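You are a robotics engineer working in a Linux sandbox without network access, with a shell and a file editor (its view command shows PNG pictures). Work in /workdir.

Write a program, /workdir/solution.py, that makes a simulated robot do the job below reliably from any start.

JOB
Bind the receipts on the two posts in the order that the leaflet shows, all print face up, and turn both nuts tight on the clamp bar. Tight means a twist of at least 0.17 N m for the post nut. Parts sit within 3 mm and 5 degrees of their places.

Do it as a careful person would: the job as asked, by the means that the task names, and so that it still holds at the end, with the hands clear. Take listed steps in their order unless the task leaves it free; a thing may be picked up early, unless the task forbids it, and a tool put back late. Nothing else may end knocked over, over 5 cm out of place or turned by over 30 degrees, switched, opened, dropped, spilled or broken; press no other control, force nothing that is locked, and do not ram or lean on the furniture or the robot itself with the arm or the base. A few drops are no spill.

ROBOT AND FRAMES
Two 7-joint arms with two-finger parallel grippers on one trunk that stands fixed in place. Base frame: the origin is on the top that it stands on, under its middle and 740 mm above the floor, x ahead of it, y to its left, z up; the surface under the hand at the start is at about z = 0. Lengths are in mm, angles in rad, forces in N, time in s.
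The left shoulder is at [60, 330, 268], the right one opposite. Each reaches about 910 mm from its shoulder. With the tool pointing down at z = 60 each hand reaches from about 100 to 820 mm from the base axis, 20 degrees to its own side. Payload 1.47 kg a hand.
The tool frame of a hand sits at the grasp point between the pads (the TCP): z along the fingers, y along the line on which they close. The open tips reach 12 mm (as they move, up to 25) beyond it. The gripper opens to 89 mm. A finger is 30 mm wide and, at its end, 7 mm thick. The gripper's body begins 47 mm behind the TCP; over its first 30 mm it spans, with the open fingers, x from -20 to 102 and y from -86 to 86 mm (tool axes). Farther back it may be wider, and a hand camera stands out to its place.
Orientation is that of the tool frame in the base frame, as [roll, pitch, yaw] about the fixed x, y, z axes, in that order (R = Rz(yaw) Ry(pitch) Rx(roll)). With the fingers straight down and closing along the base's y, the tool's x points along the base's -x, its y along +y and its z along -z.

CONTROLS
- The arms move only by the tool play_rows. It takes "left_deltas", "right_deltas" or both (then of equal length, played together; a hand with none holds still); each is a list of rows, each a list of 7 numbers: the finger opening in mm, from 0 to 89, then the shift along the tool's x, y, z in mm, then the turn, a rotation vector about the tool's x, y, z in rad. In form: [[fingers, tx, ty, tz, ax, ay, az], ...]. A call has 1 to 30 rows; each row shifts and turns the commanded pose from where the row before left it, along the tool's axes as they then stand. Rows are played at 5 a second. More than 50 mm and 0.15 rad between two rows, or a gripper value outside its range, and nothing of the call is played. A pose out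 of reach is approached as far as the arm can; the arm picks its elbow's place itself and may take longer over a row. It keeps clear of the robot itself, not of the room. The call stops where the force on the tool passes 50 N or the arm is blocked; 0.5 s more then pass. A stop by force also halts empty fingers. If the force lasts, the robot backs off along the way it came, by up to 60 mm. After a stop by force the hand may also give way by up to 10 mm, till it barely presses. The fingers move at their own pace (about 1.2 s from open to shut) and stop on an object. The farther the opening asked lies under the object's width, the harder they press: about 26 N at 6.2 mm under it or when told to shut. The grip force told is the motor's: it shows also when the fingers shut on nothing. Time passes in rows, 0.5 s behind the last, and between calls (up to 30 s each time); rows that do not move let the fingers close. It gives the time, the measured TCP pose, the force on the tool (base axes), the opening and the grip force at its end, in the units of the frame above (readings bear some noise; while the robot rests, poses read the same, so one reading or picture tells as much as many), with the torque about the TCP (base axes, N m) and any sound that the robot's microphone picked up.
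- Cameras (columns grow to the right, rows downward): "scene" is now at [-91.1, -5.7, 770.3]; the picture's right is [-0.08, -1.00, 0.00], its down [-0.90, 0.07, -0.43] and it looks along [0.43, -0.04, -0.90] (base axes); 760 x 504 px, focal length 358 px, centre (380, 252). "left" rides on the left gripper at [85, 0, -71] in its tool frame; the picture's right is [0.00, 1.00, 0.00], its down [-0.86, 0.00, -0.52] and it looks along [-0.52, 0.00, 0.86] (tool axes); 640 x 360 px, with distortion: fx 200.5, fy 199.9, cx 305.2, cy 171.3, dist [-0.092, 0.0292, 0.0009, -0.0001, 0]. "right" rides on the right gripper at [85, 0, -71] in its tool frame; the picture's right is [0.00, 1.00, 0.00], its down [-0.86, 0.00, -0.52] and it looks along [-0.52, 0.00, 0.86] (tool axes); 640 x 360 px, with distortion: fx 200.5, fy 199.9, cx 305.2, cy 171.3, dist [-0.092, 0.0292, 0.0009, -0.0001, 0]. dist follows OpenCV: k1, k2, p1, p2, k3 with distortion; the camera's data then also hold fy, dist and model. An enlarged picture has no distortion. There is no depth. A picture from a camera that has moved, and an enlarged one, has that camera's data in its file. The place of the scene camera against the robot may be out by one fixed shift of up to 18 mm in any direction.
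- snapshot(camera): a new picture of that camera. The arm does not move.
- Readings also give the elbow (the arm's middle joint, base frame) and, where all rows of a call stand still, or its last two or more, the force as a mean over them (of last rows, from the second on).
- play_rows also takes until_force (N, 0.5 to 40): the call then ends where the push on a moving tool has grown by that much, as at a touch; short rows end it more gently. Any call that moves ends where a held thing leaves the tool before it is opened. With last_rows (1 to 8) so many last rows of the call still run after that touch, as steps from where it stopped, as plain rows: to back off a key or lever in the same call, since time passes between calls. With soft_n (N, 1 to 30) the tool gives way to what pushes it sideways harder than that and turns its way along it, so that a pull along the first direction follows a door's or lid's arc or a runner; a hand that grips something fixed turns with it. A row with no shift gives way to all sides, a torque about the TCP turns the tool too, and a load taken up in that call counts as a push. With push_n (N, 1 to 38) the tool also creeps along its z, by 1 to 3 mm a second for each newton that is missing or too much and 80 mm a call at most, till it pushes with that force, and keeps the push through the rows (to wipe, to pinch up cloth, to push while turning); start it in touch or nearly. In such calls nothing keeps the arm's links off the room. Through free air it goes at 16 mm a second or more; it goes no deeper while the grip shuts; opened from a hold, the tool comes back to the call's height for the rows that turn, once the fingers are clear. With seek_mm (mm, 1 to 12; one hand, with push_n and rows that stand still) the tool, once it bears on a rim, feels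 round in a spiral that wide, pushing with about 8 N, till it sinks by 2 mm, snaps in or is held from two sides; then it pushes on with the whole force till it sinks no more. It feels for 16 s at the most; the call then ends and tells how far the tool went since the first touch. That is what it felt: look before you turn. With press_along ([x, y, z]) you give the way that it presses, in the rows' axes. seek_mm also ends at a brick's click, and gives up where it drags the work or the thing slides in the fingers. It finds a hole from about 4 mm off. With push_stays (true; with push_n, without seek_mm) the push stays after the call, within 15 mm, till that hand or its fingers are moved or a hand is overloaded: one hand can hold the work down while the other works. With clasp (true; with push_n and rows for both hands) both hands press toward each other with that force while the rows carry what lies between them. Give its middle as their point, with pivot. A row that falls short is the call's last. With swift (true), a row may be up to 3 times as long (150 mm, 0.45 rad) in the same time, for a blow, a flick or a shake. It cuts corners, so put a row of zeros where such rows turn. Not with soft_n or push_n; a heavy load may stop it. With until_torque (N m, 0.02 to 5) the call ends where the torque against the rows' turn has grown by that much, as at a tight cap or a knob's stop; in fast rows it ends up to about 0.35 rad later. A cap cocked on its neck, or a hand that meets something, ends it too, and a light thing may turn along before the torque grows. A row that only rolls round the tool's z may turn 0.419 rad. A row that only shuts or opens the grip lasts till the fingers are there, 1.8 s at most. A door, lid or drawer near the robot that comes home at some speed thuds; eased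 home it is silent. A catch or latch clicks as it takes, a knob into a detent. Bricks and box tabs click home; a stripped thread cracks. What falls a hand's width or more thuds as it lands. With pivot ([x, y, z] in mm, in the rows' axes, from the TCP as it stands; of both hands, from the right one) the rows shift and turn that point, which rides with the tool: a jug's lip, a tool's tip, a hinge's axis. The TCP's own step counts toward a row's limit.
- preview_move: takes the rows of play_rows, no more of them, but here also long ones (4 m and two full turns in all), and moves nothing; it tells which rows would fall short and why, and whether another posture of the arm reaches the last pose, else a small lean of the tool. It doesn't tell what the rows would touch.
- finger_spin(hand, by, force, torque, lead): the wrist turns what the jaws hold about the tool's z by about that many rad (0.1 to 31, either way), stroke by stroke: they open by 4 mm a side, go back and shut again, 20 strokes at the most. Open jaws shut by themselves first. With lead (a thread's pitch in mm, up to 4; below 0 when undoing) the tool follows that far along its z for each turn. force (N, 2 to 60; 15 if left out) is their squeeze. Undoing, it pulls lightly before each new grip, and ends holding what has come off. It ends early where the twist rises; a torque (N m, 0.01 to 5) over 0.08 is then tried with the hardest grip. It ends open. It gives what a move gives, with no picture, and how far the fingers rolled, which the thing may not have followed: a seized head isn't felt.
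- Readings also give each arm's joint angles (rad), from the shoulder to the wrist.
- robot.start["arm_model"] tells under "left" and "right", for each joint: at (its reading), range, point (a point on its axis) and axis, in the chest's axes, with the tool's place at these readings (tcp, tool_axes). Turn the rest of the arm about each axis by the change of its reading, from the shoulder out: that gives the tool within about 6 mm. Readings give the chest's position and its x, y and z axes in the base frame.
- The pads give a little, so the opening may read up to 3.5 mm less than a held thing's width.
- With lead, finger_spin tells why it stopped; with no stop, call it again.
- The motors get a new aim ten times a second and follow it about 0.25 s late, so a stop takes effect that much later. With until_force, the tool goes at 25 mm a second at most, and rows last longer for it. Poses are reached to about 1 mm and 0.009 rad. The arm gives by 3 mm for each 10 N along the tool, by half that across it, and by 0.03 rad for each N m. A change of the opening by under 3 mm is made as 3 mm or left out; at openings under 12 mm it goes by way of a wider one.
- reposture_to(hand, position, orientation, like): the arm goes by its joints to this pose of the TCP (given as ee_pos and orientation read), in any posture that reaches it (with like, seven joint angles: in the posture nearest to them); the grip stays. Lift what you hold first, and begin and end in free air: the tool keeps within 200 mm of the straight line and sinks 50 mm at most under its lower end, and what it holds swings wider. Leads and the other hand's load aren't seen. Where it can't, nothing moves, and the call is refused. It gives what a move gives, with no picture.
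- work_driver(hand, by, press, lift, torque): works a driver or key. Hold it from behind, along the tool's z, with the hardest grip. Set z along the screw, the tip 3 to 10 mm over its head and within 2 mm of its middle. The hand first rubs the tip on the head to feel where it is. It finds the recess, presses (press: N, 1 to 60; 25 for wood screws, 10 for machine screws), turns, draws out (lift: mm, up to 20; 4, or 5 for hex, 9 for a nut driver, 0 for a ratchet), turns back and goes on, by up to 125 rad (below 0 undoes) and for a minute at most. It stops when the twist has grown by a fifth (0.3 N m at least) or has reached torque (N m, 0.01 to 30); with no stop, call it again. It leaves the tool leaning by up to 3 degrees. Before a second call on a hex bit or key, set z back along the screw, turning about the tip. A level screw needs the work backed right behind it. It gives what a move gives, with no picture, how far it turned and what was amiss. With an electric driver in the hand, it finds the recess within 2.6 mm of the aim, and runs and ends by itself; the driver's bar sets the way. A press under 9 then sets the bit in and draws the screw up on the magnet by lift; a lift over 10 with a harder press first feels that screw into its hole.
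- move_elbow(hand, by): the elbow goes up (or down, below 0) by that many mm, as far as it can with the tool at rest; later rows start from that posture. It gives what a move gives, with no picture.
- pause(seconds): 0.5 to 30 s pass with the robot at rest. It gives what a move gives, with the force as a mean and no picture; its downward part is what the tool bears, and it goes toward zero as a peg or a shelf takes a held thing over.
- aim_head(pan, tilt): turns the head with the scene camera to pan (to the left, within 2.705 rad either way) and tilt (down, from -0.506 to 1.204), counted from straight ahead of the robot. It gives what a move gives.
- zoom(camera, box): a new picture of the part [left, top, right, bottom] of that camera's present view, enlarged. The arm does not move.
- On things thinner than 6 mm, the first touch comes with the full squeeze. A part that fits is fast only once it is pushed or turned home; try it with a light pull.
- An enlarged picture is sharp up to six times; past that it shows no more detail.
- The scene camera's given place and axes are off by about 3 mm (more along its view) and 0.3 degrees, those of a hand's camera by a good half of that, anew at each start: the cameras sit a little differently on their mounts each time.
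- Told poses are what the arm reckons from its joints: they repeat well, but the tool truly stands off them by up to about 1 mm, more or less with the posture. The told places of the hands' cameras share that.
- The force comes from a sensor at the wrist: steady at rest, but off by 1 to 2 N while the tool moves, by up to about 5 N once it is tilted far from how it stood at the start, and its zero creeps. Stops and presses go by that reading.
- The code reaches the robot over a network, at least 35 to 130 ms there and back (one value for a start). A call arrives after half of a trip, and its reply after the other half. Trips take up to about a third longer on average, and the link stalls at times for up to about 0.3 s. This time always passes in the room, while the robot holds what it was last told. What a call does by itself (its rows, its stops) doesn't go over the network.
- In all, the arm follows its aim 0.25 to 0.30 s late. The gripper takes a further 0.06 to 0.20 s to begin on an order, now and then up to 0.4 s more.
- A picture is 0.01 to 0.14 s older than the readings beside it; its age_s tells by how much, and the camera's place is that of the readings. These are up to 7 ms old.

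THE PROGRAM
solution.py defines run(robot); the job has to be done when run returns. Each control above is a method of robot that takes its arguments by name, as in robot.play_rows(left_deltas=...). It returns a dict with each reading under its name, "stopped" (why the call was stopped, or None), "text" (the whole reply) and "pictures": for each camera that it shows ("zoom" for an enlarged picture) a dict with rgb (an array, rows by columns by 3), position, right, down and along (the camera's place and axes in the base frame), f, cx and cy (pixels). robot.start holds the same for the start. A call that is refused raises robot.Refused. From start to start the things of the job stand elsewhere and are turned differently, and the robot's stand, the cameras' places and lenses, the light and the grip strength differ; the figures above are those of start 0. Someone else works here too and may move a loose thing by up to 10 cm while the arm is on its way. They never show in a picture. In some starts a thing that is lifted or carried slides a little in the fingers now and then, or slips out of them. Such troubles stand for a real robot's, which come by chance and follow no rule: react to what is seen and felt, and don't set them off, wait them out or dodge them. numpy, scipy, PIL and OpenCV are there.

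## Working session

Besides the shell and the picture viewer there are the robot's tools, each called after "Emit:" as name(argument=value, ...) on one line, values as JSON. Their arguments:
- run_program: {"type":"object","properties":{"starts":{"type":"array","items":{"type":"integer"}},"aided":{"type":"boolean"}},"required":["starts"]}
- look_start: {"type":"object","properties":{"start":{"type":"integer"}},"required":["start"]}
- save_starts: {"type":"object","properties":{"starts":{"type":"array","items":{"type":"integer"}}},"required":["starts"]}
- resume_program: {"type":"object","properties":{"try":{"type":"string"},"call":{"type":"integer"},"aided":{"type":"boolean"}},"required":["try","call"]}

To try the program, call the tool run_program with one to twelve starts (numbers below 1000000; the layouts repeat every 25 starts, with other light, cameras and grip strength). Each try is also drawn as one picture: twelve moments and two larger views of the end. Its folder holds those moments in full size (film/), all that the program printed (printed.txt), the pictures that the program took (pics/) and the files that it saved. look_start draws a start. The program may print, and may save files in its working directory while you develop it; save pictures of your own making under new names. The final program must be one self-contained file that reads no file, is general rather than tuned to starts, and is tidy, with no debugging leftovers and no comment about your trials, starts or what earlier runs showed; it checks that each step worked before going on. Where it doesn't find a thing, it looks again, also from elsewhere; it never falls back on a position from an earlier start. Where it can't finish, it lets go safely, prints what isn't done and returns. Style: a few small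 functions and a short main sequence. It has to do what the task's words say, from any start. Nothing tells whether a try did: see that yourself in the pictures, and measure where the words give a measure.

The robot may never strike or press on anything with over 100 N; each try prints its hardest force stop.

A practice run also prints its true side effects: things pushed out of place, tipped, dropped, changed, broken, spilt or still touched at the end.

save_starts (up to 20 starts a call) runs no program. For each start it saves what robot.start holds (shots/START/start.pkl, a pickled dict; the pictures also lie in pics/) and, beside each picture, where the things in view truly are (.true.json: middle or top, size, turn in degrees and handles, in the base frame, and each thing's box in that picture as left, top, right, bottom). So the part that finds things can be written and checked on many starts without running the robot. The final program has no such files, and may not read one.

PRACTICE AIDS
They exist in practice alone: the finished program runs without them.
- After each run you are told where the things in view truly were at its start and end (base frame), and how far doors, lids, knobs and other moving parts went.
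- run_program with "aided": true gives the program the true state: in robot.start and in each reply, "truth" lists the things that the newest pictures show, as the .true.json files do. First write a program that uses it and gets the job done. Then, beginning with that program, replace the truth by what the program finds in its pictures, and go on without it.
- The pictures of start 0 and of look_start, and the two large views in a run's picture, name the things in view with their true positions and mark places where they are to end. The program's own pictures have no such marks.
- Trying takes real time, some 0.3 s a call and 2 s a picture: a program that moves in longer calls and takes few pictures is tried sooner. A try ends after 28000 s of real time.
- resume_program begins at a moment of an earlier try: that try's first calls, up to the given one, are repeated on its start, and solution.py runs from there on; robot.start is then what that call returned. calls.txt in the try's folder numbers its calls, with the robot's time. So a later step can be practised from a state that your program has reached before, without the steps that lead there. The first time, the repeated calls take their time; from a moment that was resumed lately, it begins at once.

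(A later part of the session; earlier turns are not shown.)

View /workdir/runs/061_start322/film.png

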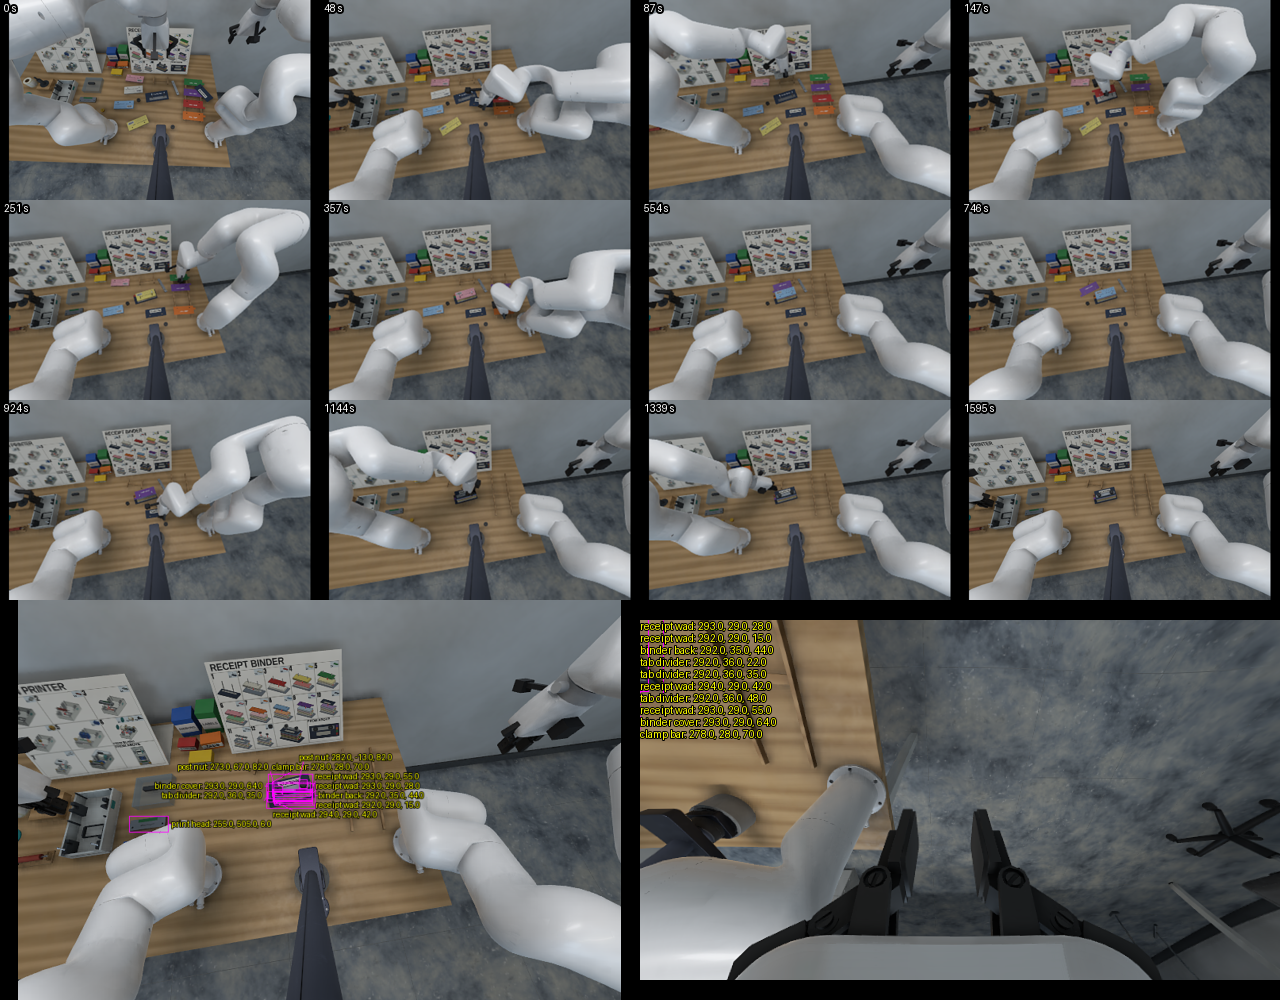

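```bash
cd /workdir && ls runs | tail -14 && wc -l src/*.py && sed -n 170,240p runs/061_start322/notes.txt | cut -c1-220
```

```text
059_start259
060_start259
061_start301
061_start302
061_start306
061_start308
061_start311
061_start312
061_start315
061_start316
061_start319
061_start322
061_start323
061_start324
  123 src/a_head.py
  347 src/b_see.py
  257 src/c_move.py
  822 src/d_job.py
   78 src/z_debug.py
 1627 total
 454 #378 survey purple divider 107
 454 #379 examine purple divider flat 0.75 [320.7 -220.9 0.5 y-94.9 t0.2] [] 108
 454 #381 choose right [3.14 0.   0.  ] 0.84
 459 #383 examine purple divider flat 1.00 [325.5 -219.1 13.7 y-95.1 t0.1] [] 109
 470 #388 take purple divider [325.5 -219.1 29.7 y84.9 t0.1] short 0 [ 0.85 -0.29 -0.43] tips 8.06 width 54.80
 478 #394 in hand [0.9 1. ] [-0.6 -0.1 -0.0 y0.0 t0.4] 110
 478 #395 examine blue wad flat 0.92 [294.9 27.1 61.3 y99.8 t1.2] [] 111
 478 #396 posts [0.95 1.  ] 0.95 [293.6 32.7 10.4 y99.6 t0.1] 112
 478 #397 pinpoint binder back [-0.1   0.46  0.  ] 0.78 113
 478 #398 pinpoint binder back [-0.66  0.6   0.  ] 0.78 114
 478 #398 pinpointed binder back 1.0070 [0.0 -0.1 -0.9 y0.1 t0.0]
 481 #399   ! right [295.1 26.7 119.8 y-80.3 t0.4] w 48.00 F [1.2, -0.1, 0.5] stopped in row 5 (right hand): the held thing left the tool; the commanded pose is now the []
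 481 #400 in hand [0.36 0.19] [-0.6 0.3 2.4 y-0.2 t0.4] 115
Setback: the purple divider is not in the hand as it should be
 489 #405 survey blue wad 116
 489 #406 examine blue wad flat 1.00 [288.5 26.7 49.5 y99.7 t0.1] [] 117
 494 #408 resync [0.2 -0.5 2.1 y-0.1 t0.1]
 494 #409 examine blue wad flat 1.00 [294.8 27.4 61.1 y99.6 t0.1] [] 118
 494 #410 posts [0.98 0.92] 0.92 [293.5 33.0 9.1 y99.4 t0.1] 119
 497 #413 examine purple divider flat 0.77 [331.1 6.3 64.4 y99.5 t0.1] [] 120
 497 #414 posts [0.83 0.23] 0.87 [293.6 33.5 10.3 y99.4 t0.1] 121
 497 #415 lies at purple divider [0.47] [0.1 1.1 -0.1 y0.1 t0.0] 122
 497 #416 examine purple divider flat 0.75 [336.2 11.3 58.9 y-80.3 t0.1] [] 123
 497 #416 on posts purple divider [-22.9 -38.4 -5.4 y0.2 t0.0]
 504 #419 survey purple divider 124
 504 #420 examine purple divider flat 0.50 None ['0.50 [358.7 43.3 6.5 y97.8 t23.8]'] 125
 504 #421 examine purple divider flat 0.50 None ['0.45 [327.6 17.8 79.0 y-81.4 t6.2]'] 126
 504 #422 examine purple divider flat 0.50 None ['0.50 [327.9 17.5 78.6 y-81.0 t5.9]'] 127
 504 #423 examine purple divider flat 0.50 None ['0.45 [341.0 19.5 56.8 y-89.8 t16.3]'] 128
 504 #424 survey purple divider 129
 504 #425 examine purple divider flat 0.50 None ['0.50 [359.2 43.3 5.6 y97.7 t23.8]'] 130
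 504 #426 examine purple divider flat 0.50 None ['0.50 [328.6 17.1 77.7 y-80.6 t5.8]'] 131
 504 #427 examine purple divider flat 0.50 None ['0.40 [368.3 16.8 17.7 y-80.4 t28.4]'] 132
 504 #428 examine purple divider flat 0.50 None ['0.55 [362.9 17.2 21.7 y-81.6 t2.9]'] 133
 604 #430 survey purple divider 134
 607 #432 survey purple divider 135
 607 #433 examine purple divider flat 0.75 [376.6 51.9 -8.5 y99.6 t0.0] [] 136
 607 #434 examine purple divider flat 0.69 [376.5 52.0 -8.6 y99.6 t0.0] [] 137
 607 #435 examine purple divider flat 0.75 [376.6 52.0 -8.7 y99.6 t0.0] [] 138
 607 #436 examine purple divider flat 0.75 [376.5 52.0 -8.7 y99.6 t0.0] [] 139
 650 #439 examine purple divider flat 0.87 [377.4 44.0 9.7 y100.0 t13.6] [] 140
 668 #442 spots [354.0 214.0 1.5 y157.5 t0.0] [285.0 247.0 1.5 y157.5 t0.0] [345.0 286.0 1.5 y90.0 t0.0] [135.0 112.0 1.5 y0.0 t0.0] [339.0 358.0 1.5 y0.0 t0.0]
 668 #443 spots [354.0 214.0 1.5 y157.5 t0.0] [285.0 247.0 1.5 y157.5 t0.0] [345.0 286.0 1.5 y90.0 t0.0] [135.0 112.0 1.5 y0.0 t0.0] [339.0 358.0 1.5 y0.0 t0.0]
 668 #445 choose left [ 5.76 14.    0.25] 1.65
 678 #448   ! left [386.3 55.4 37.3 y-29.8 t14.4] w 0.00 F [0.1, -0.2, 0.5] stopped in row 19 (left hand): the force on the tool changed by as much as was asked; the  []
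 678 #448 drag purple divider [377.4 44.0 9.7 y100.0 t13.6] [-13.62  99.07] short -1.54
 684 #450 dragged [373.1 154.5 36.3 y-29.9 t14.4]
Setback: the purple divider had to be put right first
 690 #455 survey blue wad 143
 690 #456 examine blue wad flat 1.00 [288.6 26.7 49.4 y99.7 t0.1] [] 144
 696 #459 examine blue wad flat 1.00 [294.9 27.2 61.0 y99.5 t0.1] [] 145
 696 #460 posts [1.   0.95] 0.95 [294.1 33.4 9.3 y99.4 t0.1] 146
 698 #463 examine purple divider flat 0.88 [335.4 116.1 49.4 y112.0 t0.1] [] 147
 698 #464 posts [0.26 0.11] 0.50 [294.1 33.4 9.3 y99.4 t0.1] 148
 704 #467 survey purple divider 149
 704 #468 examine purple divider flat 0.59 [329.6 128.8 57.2 y113.5 t2.6] [] 150
 721 #471 examine purple divider flat 0.52 [382.7 146.3 40.3 y111.9 t61.2] [] 151
 721 #473 choose left [3.14 0.   0.65] 5.81
 737 #475 examine purple divider flat 0.50 None ['0.69 [400.2 150.8 10.0 y-66.8 t54.9]'] 152
 747 #478 survey purple divider 153
 747 #479 examine purple divider flat 0.59 [329.7 128.8 57.0 y113.4 t2.5] [] 154
 747 #480 examine purple divider flat 0.61 [365.8 136.8 -1.7 y112.3 t11.9] [] 155
 747 #481 examine purple divider flat 0.61 [365.6 136.7 -1.5 y112.3 t11.7] [] 156
 747 #482 examine purple divider flat 0.59 [360.2 135.1 7.6 y113.9 t10.2] [] 157
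 794 #485 examine purple divider flat 0.54 [383.3 145.6 41.5 y111.9 t61.7] [] 158
 794 #487 choose left [3.14 0.   0.65] 5.85
 808 #489 examine purple divider flat 0.50 None ['0.67 [399.9 148.7 8.3 y-65.3 t54.6]'] 159
 818 #492 examine purple divider flat 0.90 [372.7 137.6 7.6 y112.3 t13.6] [] 160
 818 #494 choose left [3.14 0.   0.25] 0.98
 821 #496 examine purple divider flat 1.00 [371.9 137.3 7.6 y111.9 t13.6] [] 161
 833 #502 take purple divider [364.8 140.1 30.6 y-71.6 t19.3] short 0 [ 1.26 -0.13 -0.66] tips 0.78 width 54.40
```

```bash
cd /workdir && cat src/d_job.py
```

```text
# ---------------------------------------------------------------- finding

ELBOW_ROOM = 270    # nearer than this to an arm's base, the binder is hard to work at
CELL = 3            # of the map of the top
GRID = np.stack(np.meshgrid(np.arange(0, 540, CELL), np.arange(-560, 420, CELL), 0), -1)[:, :, 0]
POST_BLOCKS = tuple((np.eye(4), (x - 4, y - 4, 0), (x + 4, y + 4, z)) for x, y, z in POSTS)


class Job:
    """The robot, and what is known of the binder: the pose of its back and the parts on its posts."""

    def __init__(self, robot):
        self.arms, self.head = [Arm(robot, "right"), Arm(robot, "left")], Head(robot)
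        self.troubles = Setback, robot.Refused
        self.binder, self.stack = None, []
        self.held = None        # hand, part and the tool pose at which it was taken
        self.tried = []         # holds or stances that were tried in the present step
        self.setbacks = 0       # how many that step has had
        self.room = None        # how far the bare wood reaches round each cell of the top
        self.chance = np.random.default_rng(0)

    def park(self, but=None):
        for arm in self.arms:
            if arm is not but:
                arm.park()

    def seat(self, part, post=0):
        """The place of the next part, in the frame of the back."""
        top = sum(below.size[2] for below, _ in self.stack if below != NUT) + part.size[2]
        return level(*POSTS[post, :2], top) if part == NUT else level(-6, 15.5 * (part == BAR), top)

    def blocks(self):
        """The stack, in the frame of the back."""
        return tuple(as_block(part, seat) for part, seat in self.stack)

    def is_bound(self, part, place):
        """Whether this is a nut on a post, or another part in its seat."""
        seats = [seat for bound, seat in self.stack if bound == part]
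        if part.nut:
            seats = [self.seat(NUT, post) for post in range(2)]
        return any(np.linalg.norm((self.binder @ seat - place)[:3, 3]) < 15 for seat in seats)

    def room_at(self, points):
        return np.nan_to_num(sample(self.room, (points - GRID[0, 0, :2]) / CELL))

    def at_binder(self, place):
        return (np.abs(apply(inv(self.binder), place[:3, 3])[:2]) < (150, 75)).all()


def top_sheet(stack):
    """The uppermost sheet of the binder, with what stands on it, and its seat."""
    part, seat = ([(BACK, np.eye(4))] + [item for item in stack if item[0] not in (BAR, NUT)])[-1]
    above = tuple(as_block(*item) for item in stack if item[0] in (BAR, NUT))
    return part if part == BACK else replace(part, label=(), load=moved(inv(seat), POST_BLOCKS + above)), seat


def calibrate(arm):
    """Finds where the camera sits on the hand by where it sees the fingers, if need be against another background."""
    for _ in range(2):
        picture = arm.look(space_round(FINGERS, arm.tool, 12))
        fits = [fit(picture, FINGERS, arm.tool @ level(*shift, 0), (10, 0.002)) for shift in circle(0, 0, 2.5, 6)]
        place, (quality,) = max(fits, key=lambda found: found[1])
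        note("calibrate", arm.name, quality, apply(inv(place), picture["position"]), keep("fingers", picture, part=FINGERS, place=place))  #D
        if quality > 0.85:
            arm.eye = apply(inv(place), picture["position"])
            return
        arm.park()


def overview(camera, middle, extent):
    return camera.look(apply(middle, np.c_[box_corners(-1, -1, 1, 1) * extent, np.zeros(4)]))


def survey(job):
    """Cameras that overlook the top, each with the middle and the extent of its share: the head, then the hands."""
    for _ in range(2):
        job.park()
        yield job.head, level(240, -80, 0), (290, 560)
    for arm, y in zip(np.repeat(job.arms, 2), (-450, -130, 130, 400)):
        job.park(but=arm)
        arm.opening = 89
        arm.travel(level(job.chance.uniform(340, 400), y + job.chance.uniform(-40, 40), 300) @ DOWN)
        yield arm, level(240, y, 0), (290, 340)


def identify(camera, options, place, blocks=(), extent=35, fallen=False):
    """In which of these ways an enlarged picture shows the part to lie near this place, and its pose or None."""
    heights = (0, 45) if fallen and not options[0].nut else (0,)
    picture = camera.look(np.vstack([space_round(options[0], raised(place, by), extent - 5) for by in heights]))
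    blocks = [*blocks, *camera.blocks()]
    best = GOOD, None, options[0]
    for anyhow in range(1 + fallen):
        for part in options if best[0] < 0.75 else ():
            plane = along_ray(picture, place, place[2, 3] + part.size[2] - options[0].size[2])
            quality, found = detect(picture, part, plane, (extent, extent), blocks, anyhow)
            if quality > best[0]:
                best = quality, found, part
    note("examine", best[2].name, best[2].lie, best[0], best[1], tried()[:best[1] is None], keep("examine", picture, part=best[2], place=place, blocks=blocks, extent=extent, fallen=fallen, found=best[1]))  #D
    return best[2], best[1]


def examine(camera, part, place, blocks=(), extent=35, fallen=False):
    """The part's pose, or None if it does not lie so near this place."""
    return identify(camera, [part], place, blocks, extent, fallen)[1]


def sightings(job, options, height, fallen=False, looks=6):
    """In which way and at which level pose a part is seen to lie. The survey goes on only while more are asked for."""
    part = options[0]
    for look, (camera, middle, extent) in enumerate(itertools.islice(survey(job), looks)):
        picture, seen = overview(camera, middle, extent), []
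        note("survey", part.name, keep("survey", picture, part=part, place=raised(middle, height), extent=extent, blocks=camera.blocks()))  #D
        shapes = options if part == BAR else [part]
        spots = [patches(picture, shape, raised(middle, height), extent, 7 if part.nut else 4) for shape in shapes]
        for patch in itertools.chain(*itertools.zip_longest(*spots)):
            if patch is not None and patch[0, 3] < 525:
                seen += [found for found in [identify(camera, options, patch, fallen=fallen)] if found[1] is not None]
            if seen and not (part.nut or look):
                break
        for lie, place in seen:
            top = height + lie.size[2] - part.size[2]
            yield lie, levelled(place, place[2, 3] if fallen and place[2, 3] > top + 25 else top)


def visit(job, place):
    """Brings an empty hand to where it sees this place from the side, if need be past the binder, and returns it."""
    def effort(arm, view, turn):
        behind = (view - place)[:2, 3] @ (job.binder - place)[:2, 3] > 0 and job.at_binder(place)
        turning = 2 if arm.parked else abs(arm.twist(view) - arm.twist(arm.aim)) / 3
        return awkwardness(job, arm, BAR, view) + turning + 3 * behind + 4 * (turn % 2)

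    options = [(arm, viewpoint(level(*place[:3, 3], yaw_of(place) + turn * np.pi / 2) @ DOWN, side), turn)
               for arm in job.arms for turn in range(4) for side in (1, -1)]
    for arm, view, _ in sorted(options, key=lambda option: effort(*option)):
        job.park(but=arm)
        if abs(arm.twist(view)) < 2.95 and arm.reaches([view]):
            arm.opening = 89
            arm.travel(view)
            return arm
    raise NotFound("no hand gets a view")


def viewpoint(tool, side):
    """From where the hand sees what lies under this pose, beside what it holds."""
    ahead = levelled(tool, TRAVEL)
    return ahead @ level(-30, 105 * side, 0) @ inv(ahead) @ at_height(tool, TRAVEL)


def facing(place, like):
    """The pose of a part on the posts, which hide which way round it lies, turned to face as this one does."""
    return place @ level(0, 0, 0, np.pi * (place[:3, 0] @ like[:3, 0] < 0))


def binder_under(job, sheet, seat):
    """The binder's pose that follows from that of its uppermost sheet."""
    return levelled(facing(sheet, job.binder), BACK.size[2]) @ level(-seat[0, 3], 0, 0)


def sight_binder(job, arm, guess, stack, blocks=(), extent=35):
    """Brings the binder's pose up to date, if it is seen near this guess with this stack, and tells whether it is.

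    The uppermost sheet leads to it; the back and the posts are the proof.
    """
    top, seat = top_sheet(stack)
    sheet = examine(arm, top, guess @ seat, blocks, extent)
    guesses = [guess] + ([] if sheet is None else [binder_under(job, sheet, seat)])
    picture = arm.look(np.vstack([space_round(BACK, guesses[-1], 15), apply(guesses[-1], POSTS + (0, 0, 8))]))
    back, best = replace(BACK, load=tuple(as_block(*item) for item in stack)), GOOD
    blocks = [*blocks, *arm.blocks()]
    for place in guesses:
        for _ in range(2):
            place, shares = fit(picture, back, levelled(place, BACK.size[2]), (1.5, 0.002), blocks)
        if min(shares) > best:
            job.binder, best = place, min(shares)
    note("posts", np.array(shares), best, job.binder, keep("binder", picture, part=back, place=place, guess=guesses[-1], blocks=blocks, tool=arm.tool))  #D
    return best > GOOD


def pinpoint(arm, part, place, blocks):
    """Corrects a pose by enlarged pictures of the two holes or post tips. Their spacing tells how far away they are."""
    marks, seen = POSTS if part == BACK else np.array(part.holes) * (1, 1, 0), []
    eye = apply(arm.tool, arm.eye)
    if part.nut or hidden(apply(place, marks), eye, [*blocks, *moved(place, part.load), *arm.blocks()]).any():
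        note("pinpoint hidden")  #D
        return place
    for mark in marks:
        picture = arm.look(space_round(FINGERTIP, place @ level(*mark), 12))
        point, clarity = find_mark(picture, part, place, mark)
        note("pinpoint", part.name, point - mark, clarity, keep("mark", picture, part=part, place=place, mark=mark, shift=point - mark))  #D
        if clarity < 0.4:
            return place
        seen.append(apply(place, point) - eye)
    scale = np.linalg.norm(marks[1] - marks[0]) / np.linalg.norm(seen[1] - seen[0])
    left, right = apply(inv(place), eye + scale * np.array(seen))
    yaw = np.arctan2(right[1] - left[1], right[0] - left[0])
    better = place @ level(*(left + right) / 2, yaw) @ level(*-marks.mean(0))
    note("pinpointed", part.name, "%.4f" % scale, inv(place) @ better)  #D
    return better if abs(scale - 1) < 0.03 else place


def find_binder(job):
    """Finds the binder by its uppermost sheet. If that is covered, the last pose seen stands."""
    top, seat = top_sheet(job.stack)
    for _, place in sightings(job, [top], BACK.size[2] + seat[2, 3], looks=6 if job.binder is None else 2):
        if top == BACK:
            job.binder = place
            return
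        guess = binder_under(job, place, seat)
        with contextlib.suppress(NotFound):
            if sight_binder(job, visit(job, guess), guess, job.stack):
                return
    if job.binder is None:
        raise NotFound("the binder is not to be seen")


def map_top(job):
    """Notes how far the bare wood reaches round each point of the top."""
    camera, middle, extent = next(survey(job))
    picture = overview(camera, middle, extent)
    tints = np.nan_to_num(tint(colours_at(picture, GRID)) - picture["wood"], nan=9)
    rough = cv2.morphologyEx(tints[..., 2], cv2.MORPH_GRADIENT, np.ones((3, 3))) > 0.22
    bare = (np.abs(cv2.blur(tints, (3, 3))) < (0.1, 0.14, 0.6)).all(-1) & ~rough
    job.room = CELL * cv2.distanceTransform(np.pad(bare, 1).astype(np.uint8), cv2.DIST_L2, 5)[1:-1, 1:-1]
    keep("spots", picture, part=BACK, spots=[], bare=bare)  #D


def free_spots(job, part):
    """Level poses for the part on bare wood where the hands work at ease, the roomiest first."""
    map_top(job)
    nearest, elbow_room = (190, ELBOW_ROOM + 20) if part == BACK else (130, 230)
    easy = (GRID[..., 0] > nearest) & (GRID[..., 0] < 420)
    for arm in job.arms:
        easy &= np.linalg.norm(GRID[..., :2] - arm.base, axis=2) > elbow_room
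    angles = np.arange(8) * np.pi / 8
    ends = (part.size[0] - part.size[1]) / 2 * np.c_[np.cos(angles), np.sin(angles)]
    rooms = [np.min([job.room_at(GRID[..., :2] + way * end) for way in (-1, 0, 1)], 0) for end in ends]
    score = np.minimum(np.max(rooms, 0), 80) - np.linalg.norm(GRID - (280, 0, 0), axis=2) / 40
    score, spots = score * easy, []
    while len(spots) < 5 and score.max() > part.size[1] / 2 + 5:
        at = np.unravel_index(score.argmax(), score.shape)
        spots.append(level(*GRID[at][:2], part.size[2], angles[np.argmax([each[at] for each in rooms])]))
        score[np.linalg.norm(GRID - GRID[at], axis=2) < 70] = 0
    note("spots", *spots)  #D
    return spots


# ---------------------------------------------------------------- picking up and putting down

def holding(part, place, turn, offset, lean):
    """A tool pose in the frame of the part, with the fingers along its long sides and clear of what lies under it."""
    depths = {BACK: 7, BAR: 7, BAR_ON_EDGE: 7, NUT: 11, NUT_ON_EDGE: 20, NUT_FACE_DOWN: 16}
    depth = depths.get(part, min(10, part.size[2]))
    if part.tab and 8 < place[2, 3] < 19:       # on the rails of its rest
        depth = 6
    tips = level(0, 0, 15 * abs(np.sin(lean)) - depth, turn) @ level(offset, 0, 0) @ DOWN @ pose(turn=(0, lean, 0))
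    return drawn_back(tips, fingertip(part.size[1]))


def symmetric(part, place):
    """The poses in which the part looks as it does at this one."""
    count = {NUT: 8, NUT_FACE_DOWN: 8, BAR: 2, BAR_ON_EDGE: 2}.get(part, 1)
    return [place @ level(0, 0, 0, 2 * np.pi * i / count) for i in range(count)]


def bumps(job, part, tool):
    """Whether the gripper, open round this part, would touch the posts or the stack."""
    top = job.seat(COVER)[2, 3] - COVER.size[2]
    points = [contour(outline(BACK), np.zeros(3))[:, :3],
              contour(outline(COVER, -2), np.zeros(3), top, top)[:, :3] - (6, 0, 0),
              *(POSTS - (0, 0, below) for below in range(0, 70, 10))]
    x, y, z = apply(inv(tool) @ job.binder, np.vstack(points)).T
    aside = abs(y) - part.size[1] / 2
    fingers = (abs(x) < 20) & (aside > 4) & (aside < np.where(z < -8, 48, 18)) & (z < 15)
    body = (abs(x) < 24 - z / 7) & (abs(y) < 65) & (z < -44)
    camera = (x > 55) & (x < 107) & (abs(y) < 22) & (z < -44)
    return (fingers | body | camera).any()


def wrist_reach(arm, tool):
    return np.linalg.norm(drawn_back(tool, 270)[:2, 3] - arm.base)


def awkwardness(job, arm, part, tool):
    """Grows with the reach, the wrist's winding, and the hand's nearness to its base, the binder and other things."""
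    wide = part.size[1] / 2 + 47
    foremost = apply(tool, [(0, wide, -12), (0, -wide, -12), (102, 0, -50), (-40, 0, -150), (-50, 0, -270)])[:, 0].max()
    clutter = 0
    if tilt_of(tool) > 0.9:
        clutter = (job.room_at(apply(tool, [[(0, 0, -back) for back in range(60, 300, 40)]])[..., :2]) < 15).mean()
    return (np.linalg.norm(tool[:2, 3] - arm.base) / 400 + abs(arm.twist(tool)) / 8 + max(0, foremost - 490) / 30
            + max(0, 215 - wrist_reach(arm, tool)) / 8 + 20 * bumps(job, part, tool) + 2 * clutter)
< truncated lines 294-484 >
...(200 * (way @ place[:2, :2]) / np.linalg.norm(way), -inner, inner), 0)))
    arm, grasp = choose(job, FINGERTIP, point, lambda _, hold: [[level(*way, 0) @ point @ hold]])
    tool = point @ holding(FINGERTIP, point, *grasp)
    arm.opening = 0
    arm.travel(hover(tool))
    arm.move(drawn_back(tool, 40))
    arm.move(drawn_back(tool, -15), step=2.5, until_force=3)
    note("drag", part.name, place, way, "short", -(inv(tool) @ arm.tool)[2, 3])  #D
    arm.play(arm.rest(4), **arm.pressing(4))
    arm.move(level(*way, 0) @ arm.aim, step=6, **arm.pressing(4))
    note("dragged", arm.tool)  #D
    arm.lift()


def make_room(job):
    """Moves the empty binder to where both hands get at it."""
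    if min(np.linalg.norm(job.binder[:2, 3] - arm.base) for arm in job.arms) < ELBOW_ROOM:
        job.binder = set_aside(job, BACK)


def reachable(arm, paths):
    paths = [path for path in paths if arm.reaches(path)]
    if not paths:
        raise Setback("the %s hand cannot get there with what it holds" % arm.name)
    return paths


def recover(job):
    """Puts back what is held and clears the hands away."""
    if job.held and job.held[0].holds(job.held[1]):
        arm, _, tool = job.held
        arm.lift()
        arm.move(*arm.route(arm.aim, hover(tool)))
        put_down(job, tool)
    job.held = None
    for arm in job.arms:
        if not arm.parked:
            arm.grip(arm.width + 10)
            arm.park()


# ---------------------------------------------------------------- binding

def ways_to(job, part, seat):
    """Gives, for a hand and a hold, the paths from a viewpoint to the seat."""
    def views(arm, goal):
        both = [view for view in (viewpoint(goal, 1), viewpoint(goal, -1)) if view[0, 3] < 480]
        return sorted(both, key=lambda view: np.linalg.norm((view - arm.aim)[:2, 3]))

    def paths(arm, hold):
        goals = [job.binder @ same @ hold for same in symmetric(part, seat)]
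        goals = [goal for goal in goals if abs(arm.twist(goal)) < 2.95 and (part != NUT or tilt_of(goal) < 0.2)
                 and wrist_reach(arm, goal) > 200 and not bumps(job, part, goal)]
        goals = sorted(goals, key=lambda goal: abs(arm.twist(goal)))[:3]
        return [[view, at_height(goal, TRAVEL), goal] for goal in goals for view in views(arm, goal)]

    return paths


def check_hold(arm, part):
    """Measures how the part sits in the hand. Returns how far it has swung there."""
    guess = arm.carried()
    picture = arm.look(space_round(part, guess, 12))
    place, shares = fit(picture, part, guess, (3, 0.03) if part == NUT else (6, 0.15), arm.blocks())
    note("in hand", np.array(shares), inv(guess) @ place, keep("held", picture, part=part, place=place, guess=guess, blocks=arm.blocks(), tool=arm.tool))  #D
    if shares[0] < GOOD or not arm.holds(part):
        raise Setback("the %s is not in the hand as it should be" % part.name)
    arm.hold = inv(place) @ arm.tool
    return np.linalg.norm(turn_of(inv(guess) @ place))


def line_up(job, arm, part, seat, attempt):
    """Measures the posts and the held part, and brings its holes just over them. Returns the tool's goal, or None."""
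    paths = reachable(arm, ways_to(job, part, seat)(arm, arm.hold))
    view, _, goal = paths[attempt % len(paths)]
    seat, expected = inv(job.binder) @ goal @ inv(arm.hold), job.binder
    arm.travel(view)
    check_hold(arm, part)
    if not sight_binder(job, arm, expected, job.stack, [as_block(part, arm.carried())]):
        arm.travel(raised(view, 110) @ pose((60, 0, 0)))
        sight_binder(job, arm, expected, job.stack, [as_block(part, arm.carried())], 130)
        return None
    if np.linalg.norm(apply(job.binder, POSTS) - apply(expected, POSTS), axis=1).max() > 45:
        return None
    job.binder = pinpoint(arm, replace(BACK, load=job.blocks()), job.binder, [as_block(part, arm.carried())])
    above = raised(job.binder @ seat @ arm.hold, POSTS[0, 2] + 14 + part.size[2] - seat[2, 3])
    arm.move(at_height(above, max(TRAVEL, above[2, 3])), above)
    check_hold(arm, part)
    arm.hold = inv(pinpoint(arm, part, arm.carried(), ())) @ arm.tool
    return job.binder @ seat @ arm.hold


def engage(job, arm, part, goal):
    """Eases a thin sheet just onto the posts. Tells whether both went through: one that does not swings the sheet."""
    depth = job.binder[2, 3] + POSTS[0, 2] - 6 + part.size[2] + (goal - goal @ inv(arm.hold))[2, 3]
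    arm.sink(at_height(goal, depth))
    note("engage: left", arm.tool[2, 3] - depth)  #D
    if arm.tool[2, 3] > depth + 2:
        arm.move(at_height(arm.aim, depth), step=2, until_force=6)
        note("eased: left", arm.tool[2, 3] - depth)  #D
    return check_hold(arm, part) < 0.07 and arm.tool[2, 3] < depth + 3


def lower(arm, part, goal):
    """Slides the part down the posts, feeling for the way where it catches. Tells whether it may be let go."""
    goal = raised(goal, {BAR: -0.7, COVER: 1.5, NUT: 6}.get(part, 4 if part.thin else 0))

    def caught():
        return arm.tool[2, 3] > goal[2, 3] + 1.9 and arm.holds(part)

    arm.sink(goal)
    note("lower: left", arm.tool[2, 3] - goal[2, 3])  #D
    for _ in range(0 if arm.stretched else 2):
        if caught():
            arm.move(at_height(arm.aim, goal[2, 3]), step=4, until_force=7)
            note("pushed: left", arm.tool[2, 3] - goal[2, 3])  #D
        if caught():
            arm.play(arm.rest(3), seek_mm=2, **arm.pressing(6))
            note("sought: left", arm.tool[2, 3] - goal[2, 3])  #D
    return not caught()


def thread(job, part, seat):
    """Fetches the part and puts it on the posts. Returns the hand, which still holds it."""
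    arm = fetch(job, part, ways_to(job, part, seat))
    for attempt in range(7):
        goal = line_up(job, arm, part, seat, attempt)
        if goal is not None and (not part.thin or attempt > 3 or engage(job, arm, part, goal)):
            if lower(arm, part, goal) or arm.carried()[2, 3] < 60:
                return arm
        arm.lift()
    raise Setback("the %s does not go onto the posts" % part.name)


def threaded(part, seat):
    """The part as it looks with the posts through its holes."""
    return replace(part, label=(), load=() if part == NUT else moved(inv(seat), POST_BLOCKS))


def on_posts(job, part, seat):
    """The part's pose if it is on the posts, at whatever height."""
    arm = visit(job, job.binder)
    if not sight_binder(job, arm, job.binder, job.stack + [(part, seat)]):
        return None
    home = job.binder @ seat
    if lies_at(arm.look(space_round(part, home, 20)), threaded(part, seat), home, arm.blocks()):
        return home
    place = examine(arm, threaded(part, seat), home)
    if place is None:
        return None
    off = inv(home) @ facing(place, home)
    note("on posts", part.name, off)  #D
    square = part == NUT or abs(yaw_of(off)) < 0.08
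    return home @ off if square and np.abs(off[:2, 3]).max() < 6 and off[2, 3] > -4 else None


def regrip(job, part, place):
    """Takes hold of a part that is on the posts, a nut with the fingers straight down. Returns the hand."""
    def onward(_, hold):
        return [] if part == NUT and tilt_of(hold) > 0.1 else [[hover(place @ hold)]]

    return grasp_at(job, part, place, onward)


def bind(job, part, seat):
    """Puts the part on the posts and checks that it lies in its seat."""
    def seated():
        return place is not None and place[2, 3] < (job.binder @ seat)[2, 3] + 3.3

    place = on_posts(job, part, seat) if job.setbacks else None
    if part == NUT or not seated():
        if place is None:
            arm = thread(job, part, seat)
        else:
            arm = regrip(job, threaded(part, seat), place)
            lower(arm, part, at_height(place, (job.binder @ seat)[2, 3]) @ arm.hold)
        job.held = None
        if part == NUT:
            run_down(arm, (job.binder @ seat)[2, 3])
        release(arm, part)
        place = on_posts(job, part, seat)
        if not seated():
            raise Setback("the %s does not lie in its seat" % part.name)
    job.stack.append((part, seat))


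# ---------------------------------------------------------------- tightening

TIGHT = 0.17        # N m
FACET = np.pi / 4   # the fingers grip a nut best on its flats, which lie this far apart
WRIST = 2.7         # how far the last joint is turned either way


def wind_back(arm, centre, facets):
    """Opens, goes back to the centre, winds the wrist back and grips the nut again. Returns the torque's zero."""
    arm.grip(37)
    arm.aim = arm.tool
    arm.move(level(*centre, yaw_of(arm.tool)) @ DOWN)
    arm.roll(-FACET * facets)
    zero = arm.torque
    arm.grip(15)
    if not arm.holds(NUT):
        raise Setback("the nut is not between the fingers")
    return zero


def run_down(arm, top):
    """Spins the gripped nut, whose top is to end at this height, in long strokes until it is snug."""
    for stroke in range(16):
        if stroke or arm.wrist > 1:
            wind_back(arm, (*arm.tool[:2, 3], top - 9.5 + fingertip(NUT.size[1])), int((WRIST + arm.wrist) / FACET))
        free = arm.roll(WRIST - arm.wrist, push_n=5, until_torque=0.1)
        note("  run", arm.tool, "w", arm.width, "wrist", arm.wrist)  #D
        if not free:
            return
    raise Setback("the nut does not get snug")


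def stances(job, seat):
    """Ways for one hand to turn this nut while the other blocks the far end of the stack, the plainest first.

    Each gives the blocking hand with its path, and the turning hand with its pose in the middle of a stroke.
    """
    nut, found = job.binder @ seat, []
    far_end = job.binder @ level(-6, 0, 38, np.pi * (seat[0, 3] > 0)) @ level(48, -WAD_SIZE[1] / 2, 0)
    for (blocker, turner), swing, lean, roll in itertools.product(
            itertools.permutations(job.arms), (0, 0.5, 1, 1.5), (0.4, 0.7), (-np.pi / 2, np.pi / 2)):
        stand_off = 15 * np.cos(swing) + 6 * np.sin(swing)
        slant = level(0, -stand_off, 0, -swing) @ pose(turn=(0, lean, 0)) @ level(0, 0, 0, roll)
        beside, against = (drawn_back(far_end @ level(0, -gap, 0) @ slant @ DOWN, fingertip(0)) for gap in (12, 0))
        wrist = drawn_back(against, 270)
        grips = [level(*nut[:3, 3], turner.bearing(nut) + twist) @ holding(NUT, nut, 0, 0, 0)
                 for twist in (-1.4, 0, 1.4)]
        grip = min(grips, key=lambda tool: tool[:2, 0] @ (wrist - nut)[:2, 3])
        reaches = np.array([np.linalg.norm(at[:2, 3] - arm.base) for arm, at in ((blocker, wrist), (turner, nut))])
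        crowding = max(0, against[:2, 0] @ (nut - against)[:2, 3])
        if abs(blocker.twist(against)) < 2.7 and reaches.min() > 190 and wrist[0, 3] < 540:
            cost = np.maximum(reaches, 330).sum() + 2 * crowding + 20 * abs(blocker.twist(against)) - 150 * lean
            found.append((cost, blocker, [at_height(beside, TRAVEL), beside, against], turner, grip))
    return [stance[1:] for stance in sorted(found, key=lambda stance: stance[0])]


def block(job, seat):
    """Sets one hand against the stack, so that it cannot turn along with this nut. Returns the stance."""
    job.park()
    for blocker, path, turner, grip in stances(job, seat)[len(job.tried):]:
        strokes = [grip @ pose(turn=(0, 0, way * FACET)) for way in (-1, 1)]
        job.tried.append(path)
        if reach_together({blocker: path, turner: [hover(grip), *strokes]}):
            note("stance", blocker.name, path[2], grip)  #D
            blocker.opening = 0
            blocker.travel(path[0])
            if not blocker.move(path[1], until_force=5):
                raise Setback("something is in the way beside the binder")
            blocker.move(path[2], step=5, until_force=3)
            return blocker, path, turner, grip
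    job.tried = []
    raise Setback("the hands cannot both get at the binder")


def turn_tight(arm):
    """Turns the gripped nut in short steps until its twist, read at rest, has twice been tight.

    The margin is halved after many turns, as the fingers may slide on a tight nut before it is reached.
    Returns how far it turned before the first of these readings.
    """
    centre, tight = arm.tool[:3, 3], []
    for step in range(104):
        if step % 8 == 0:
            zero = wind_back(arm, centre, 2 if step else 1)
        arm.roll(FACET / 4)
        note("  turn", arm.tool, "w", arm.width, "twist", arm.torque - zero, "wrist", arm.wrist, "turned", (step + 1) * FACET / 4)  #D
        if arm.torque - zero > TIGHT + (0.04 if step < 64 else 0.02) and arm.holds(NUT):
            tight.append(step * FACET / 4)
        if len(tight) == 2:
            return tight[0]
    raise Setback("the nut does not get tight")


def tighten(job, seat):
    """Tightens a nut that is down. Returns how far it turned."""
    if not sight_binder(job, visit(job, job.binder), job.binder, job.stack):
        raise Setback("the binder has moved")
    blocker, path, arm, grip = block(job, seat)
    arm.opening = 89
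    arm.travel(hover(grip))
    place = examine(arm, NUT, job.binder @ seat)
    if place is None or not take(arm, NUT, level(*place[:2, 3], grip[2, 3], yaw_of(grip)) @ DOWN):
        raise Setback("the nut could not be gripped")
    turned = turn_tight(arm)
    release(arm, NUT)
    blocker.move(path[1])
    arm.park()
    return turned


def tighten_both(job):
    """Each nut eases the other as it squeezes the stack, so they are tightened in turn until one stays put."""
    for count, (_, seat) in enumerate(job.stack[-2:] * 4):
        if insist(job, tighten, seat) < 1.2 and count > 0:
            return
    raise Setback("the nuts keep turning")


# ---------------------------------------------------------------- the job

def insist(job, step, *arguments):
    """Does a step, and after a setback clears up, looks for the binder and begins it anew."""
    job.tried = []
    for job.setbacks in range(12):
        try:
            if job.setbacks and step is not find_binder:
                find_binder(job)
            return step(job, *arguments)
        except job.troubles as setback:
            print("Setback:", setback)
            trouble = setback
            recover(job)
    raise trouble


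def run(robot):
    job = Job(robot)
    try:
        for arm in job.arms:
            calibrate(arm)
        insist(job, find_binder)
        insist(job, make_room)
        insist(job, set_aside, COVER)       # it may lie on parts that go on before it
        for part in LEAFLET_ORDER:
            insist(job, bind, part, job.seat(part))
        for post in range(2):
            insist(job, bind, NUT, job.seat(NUT, post))
        tighten_both(job)
        print("Done: the receipts are bound and both nuts are tight.")
    except job.troubles as trouble:
        missing = [part.name for part in (*LEAFLET_ORDER, NUT, NUT)[len(job.stack):]]
        print("Not done: %s. Still to do: %s." % (trouble, ", ".join(missing + ["the last tightening"])))
    recover(job)
```

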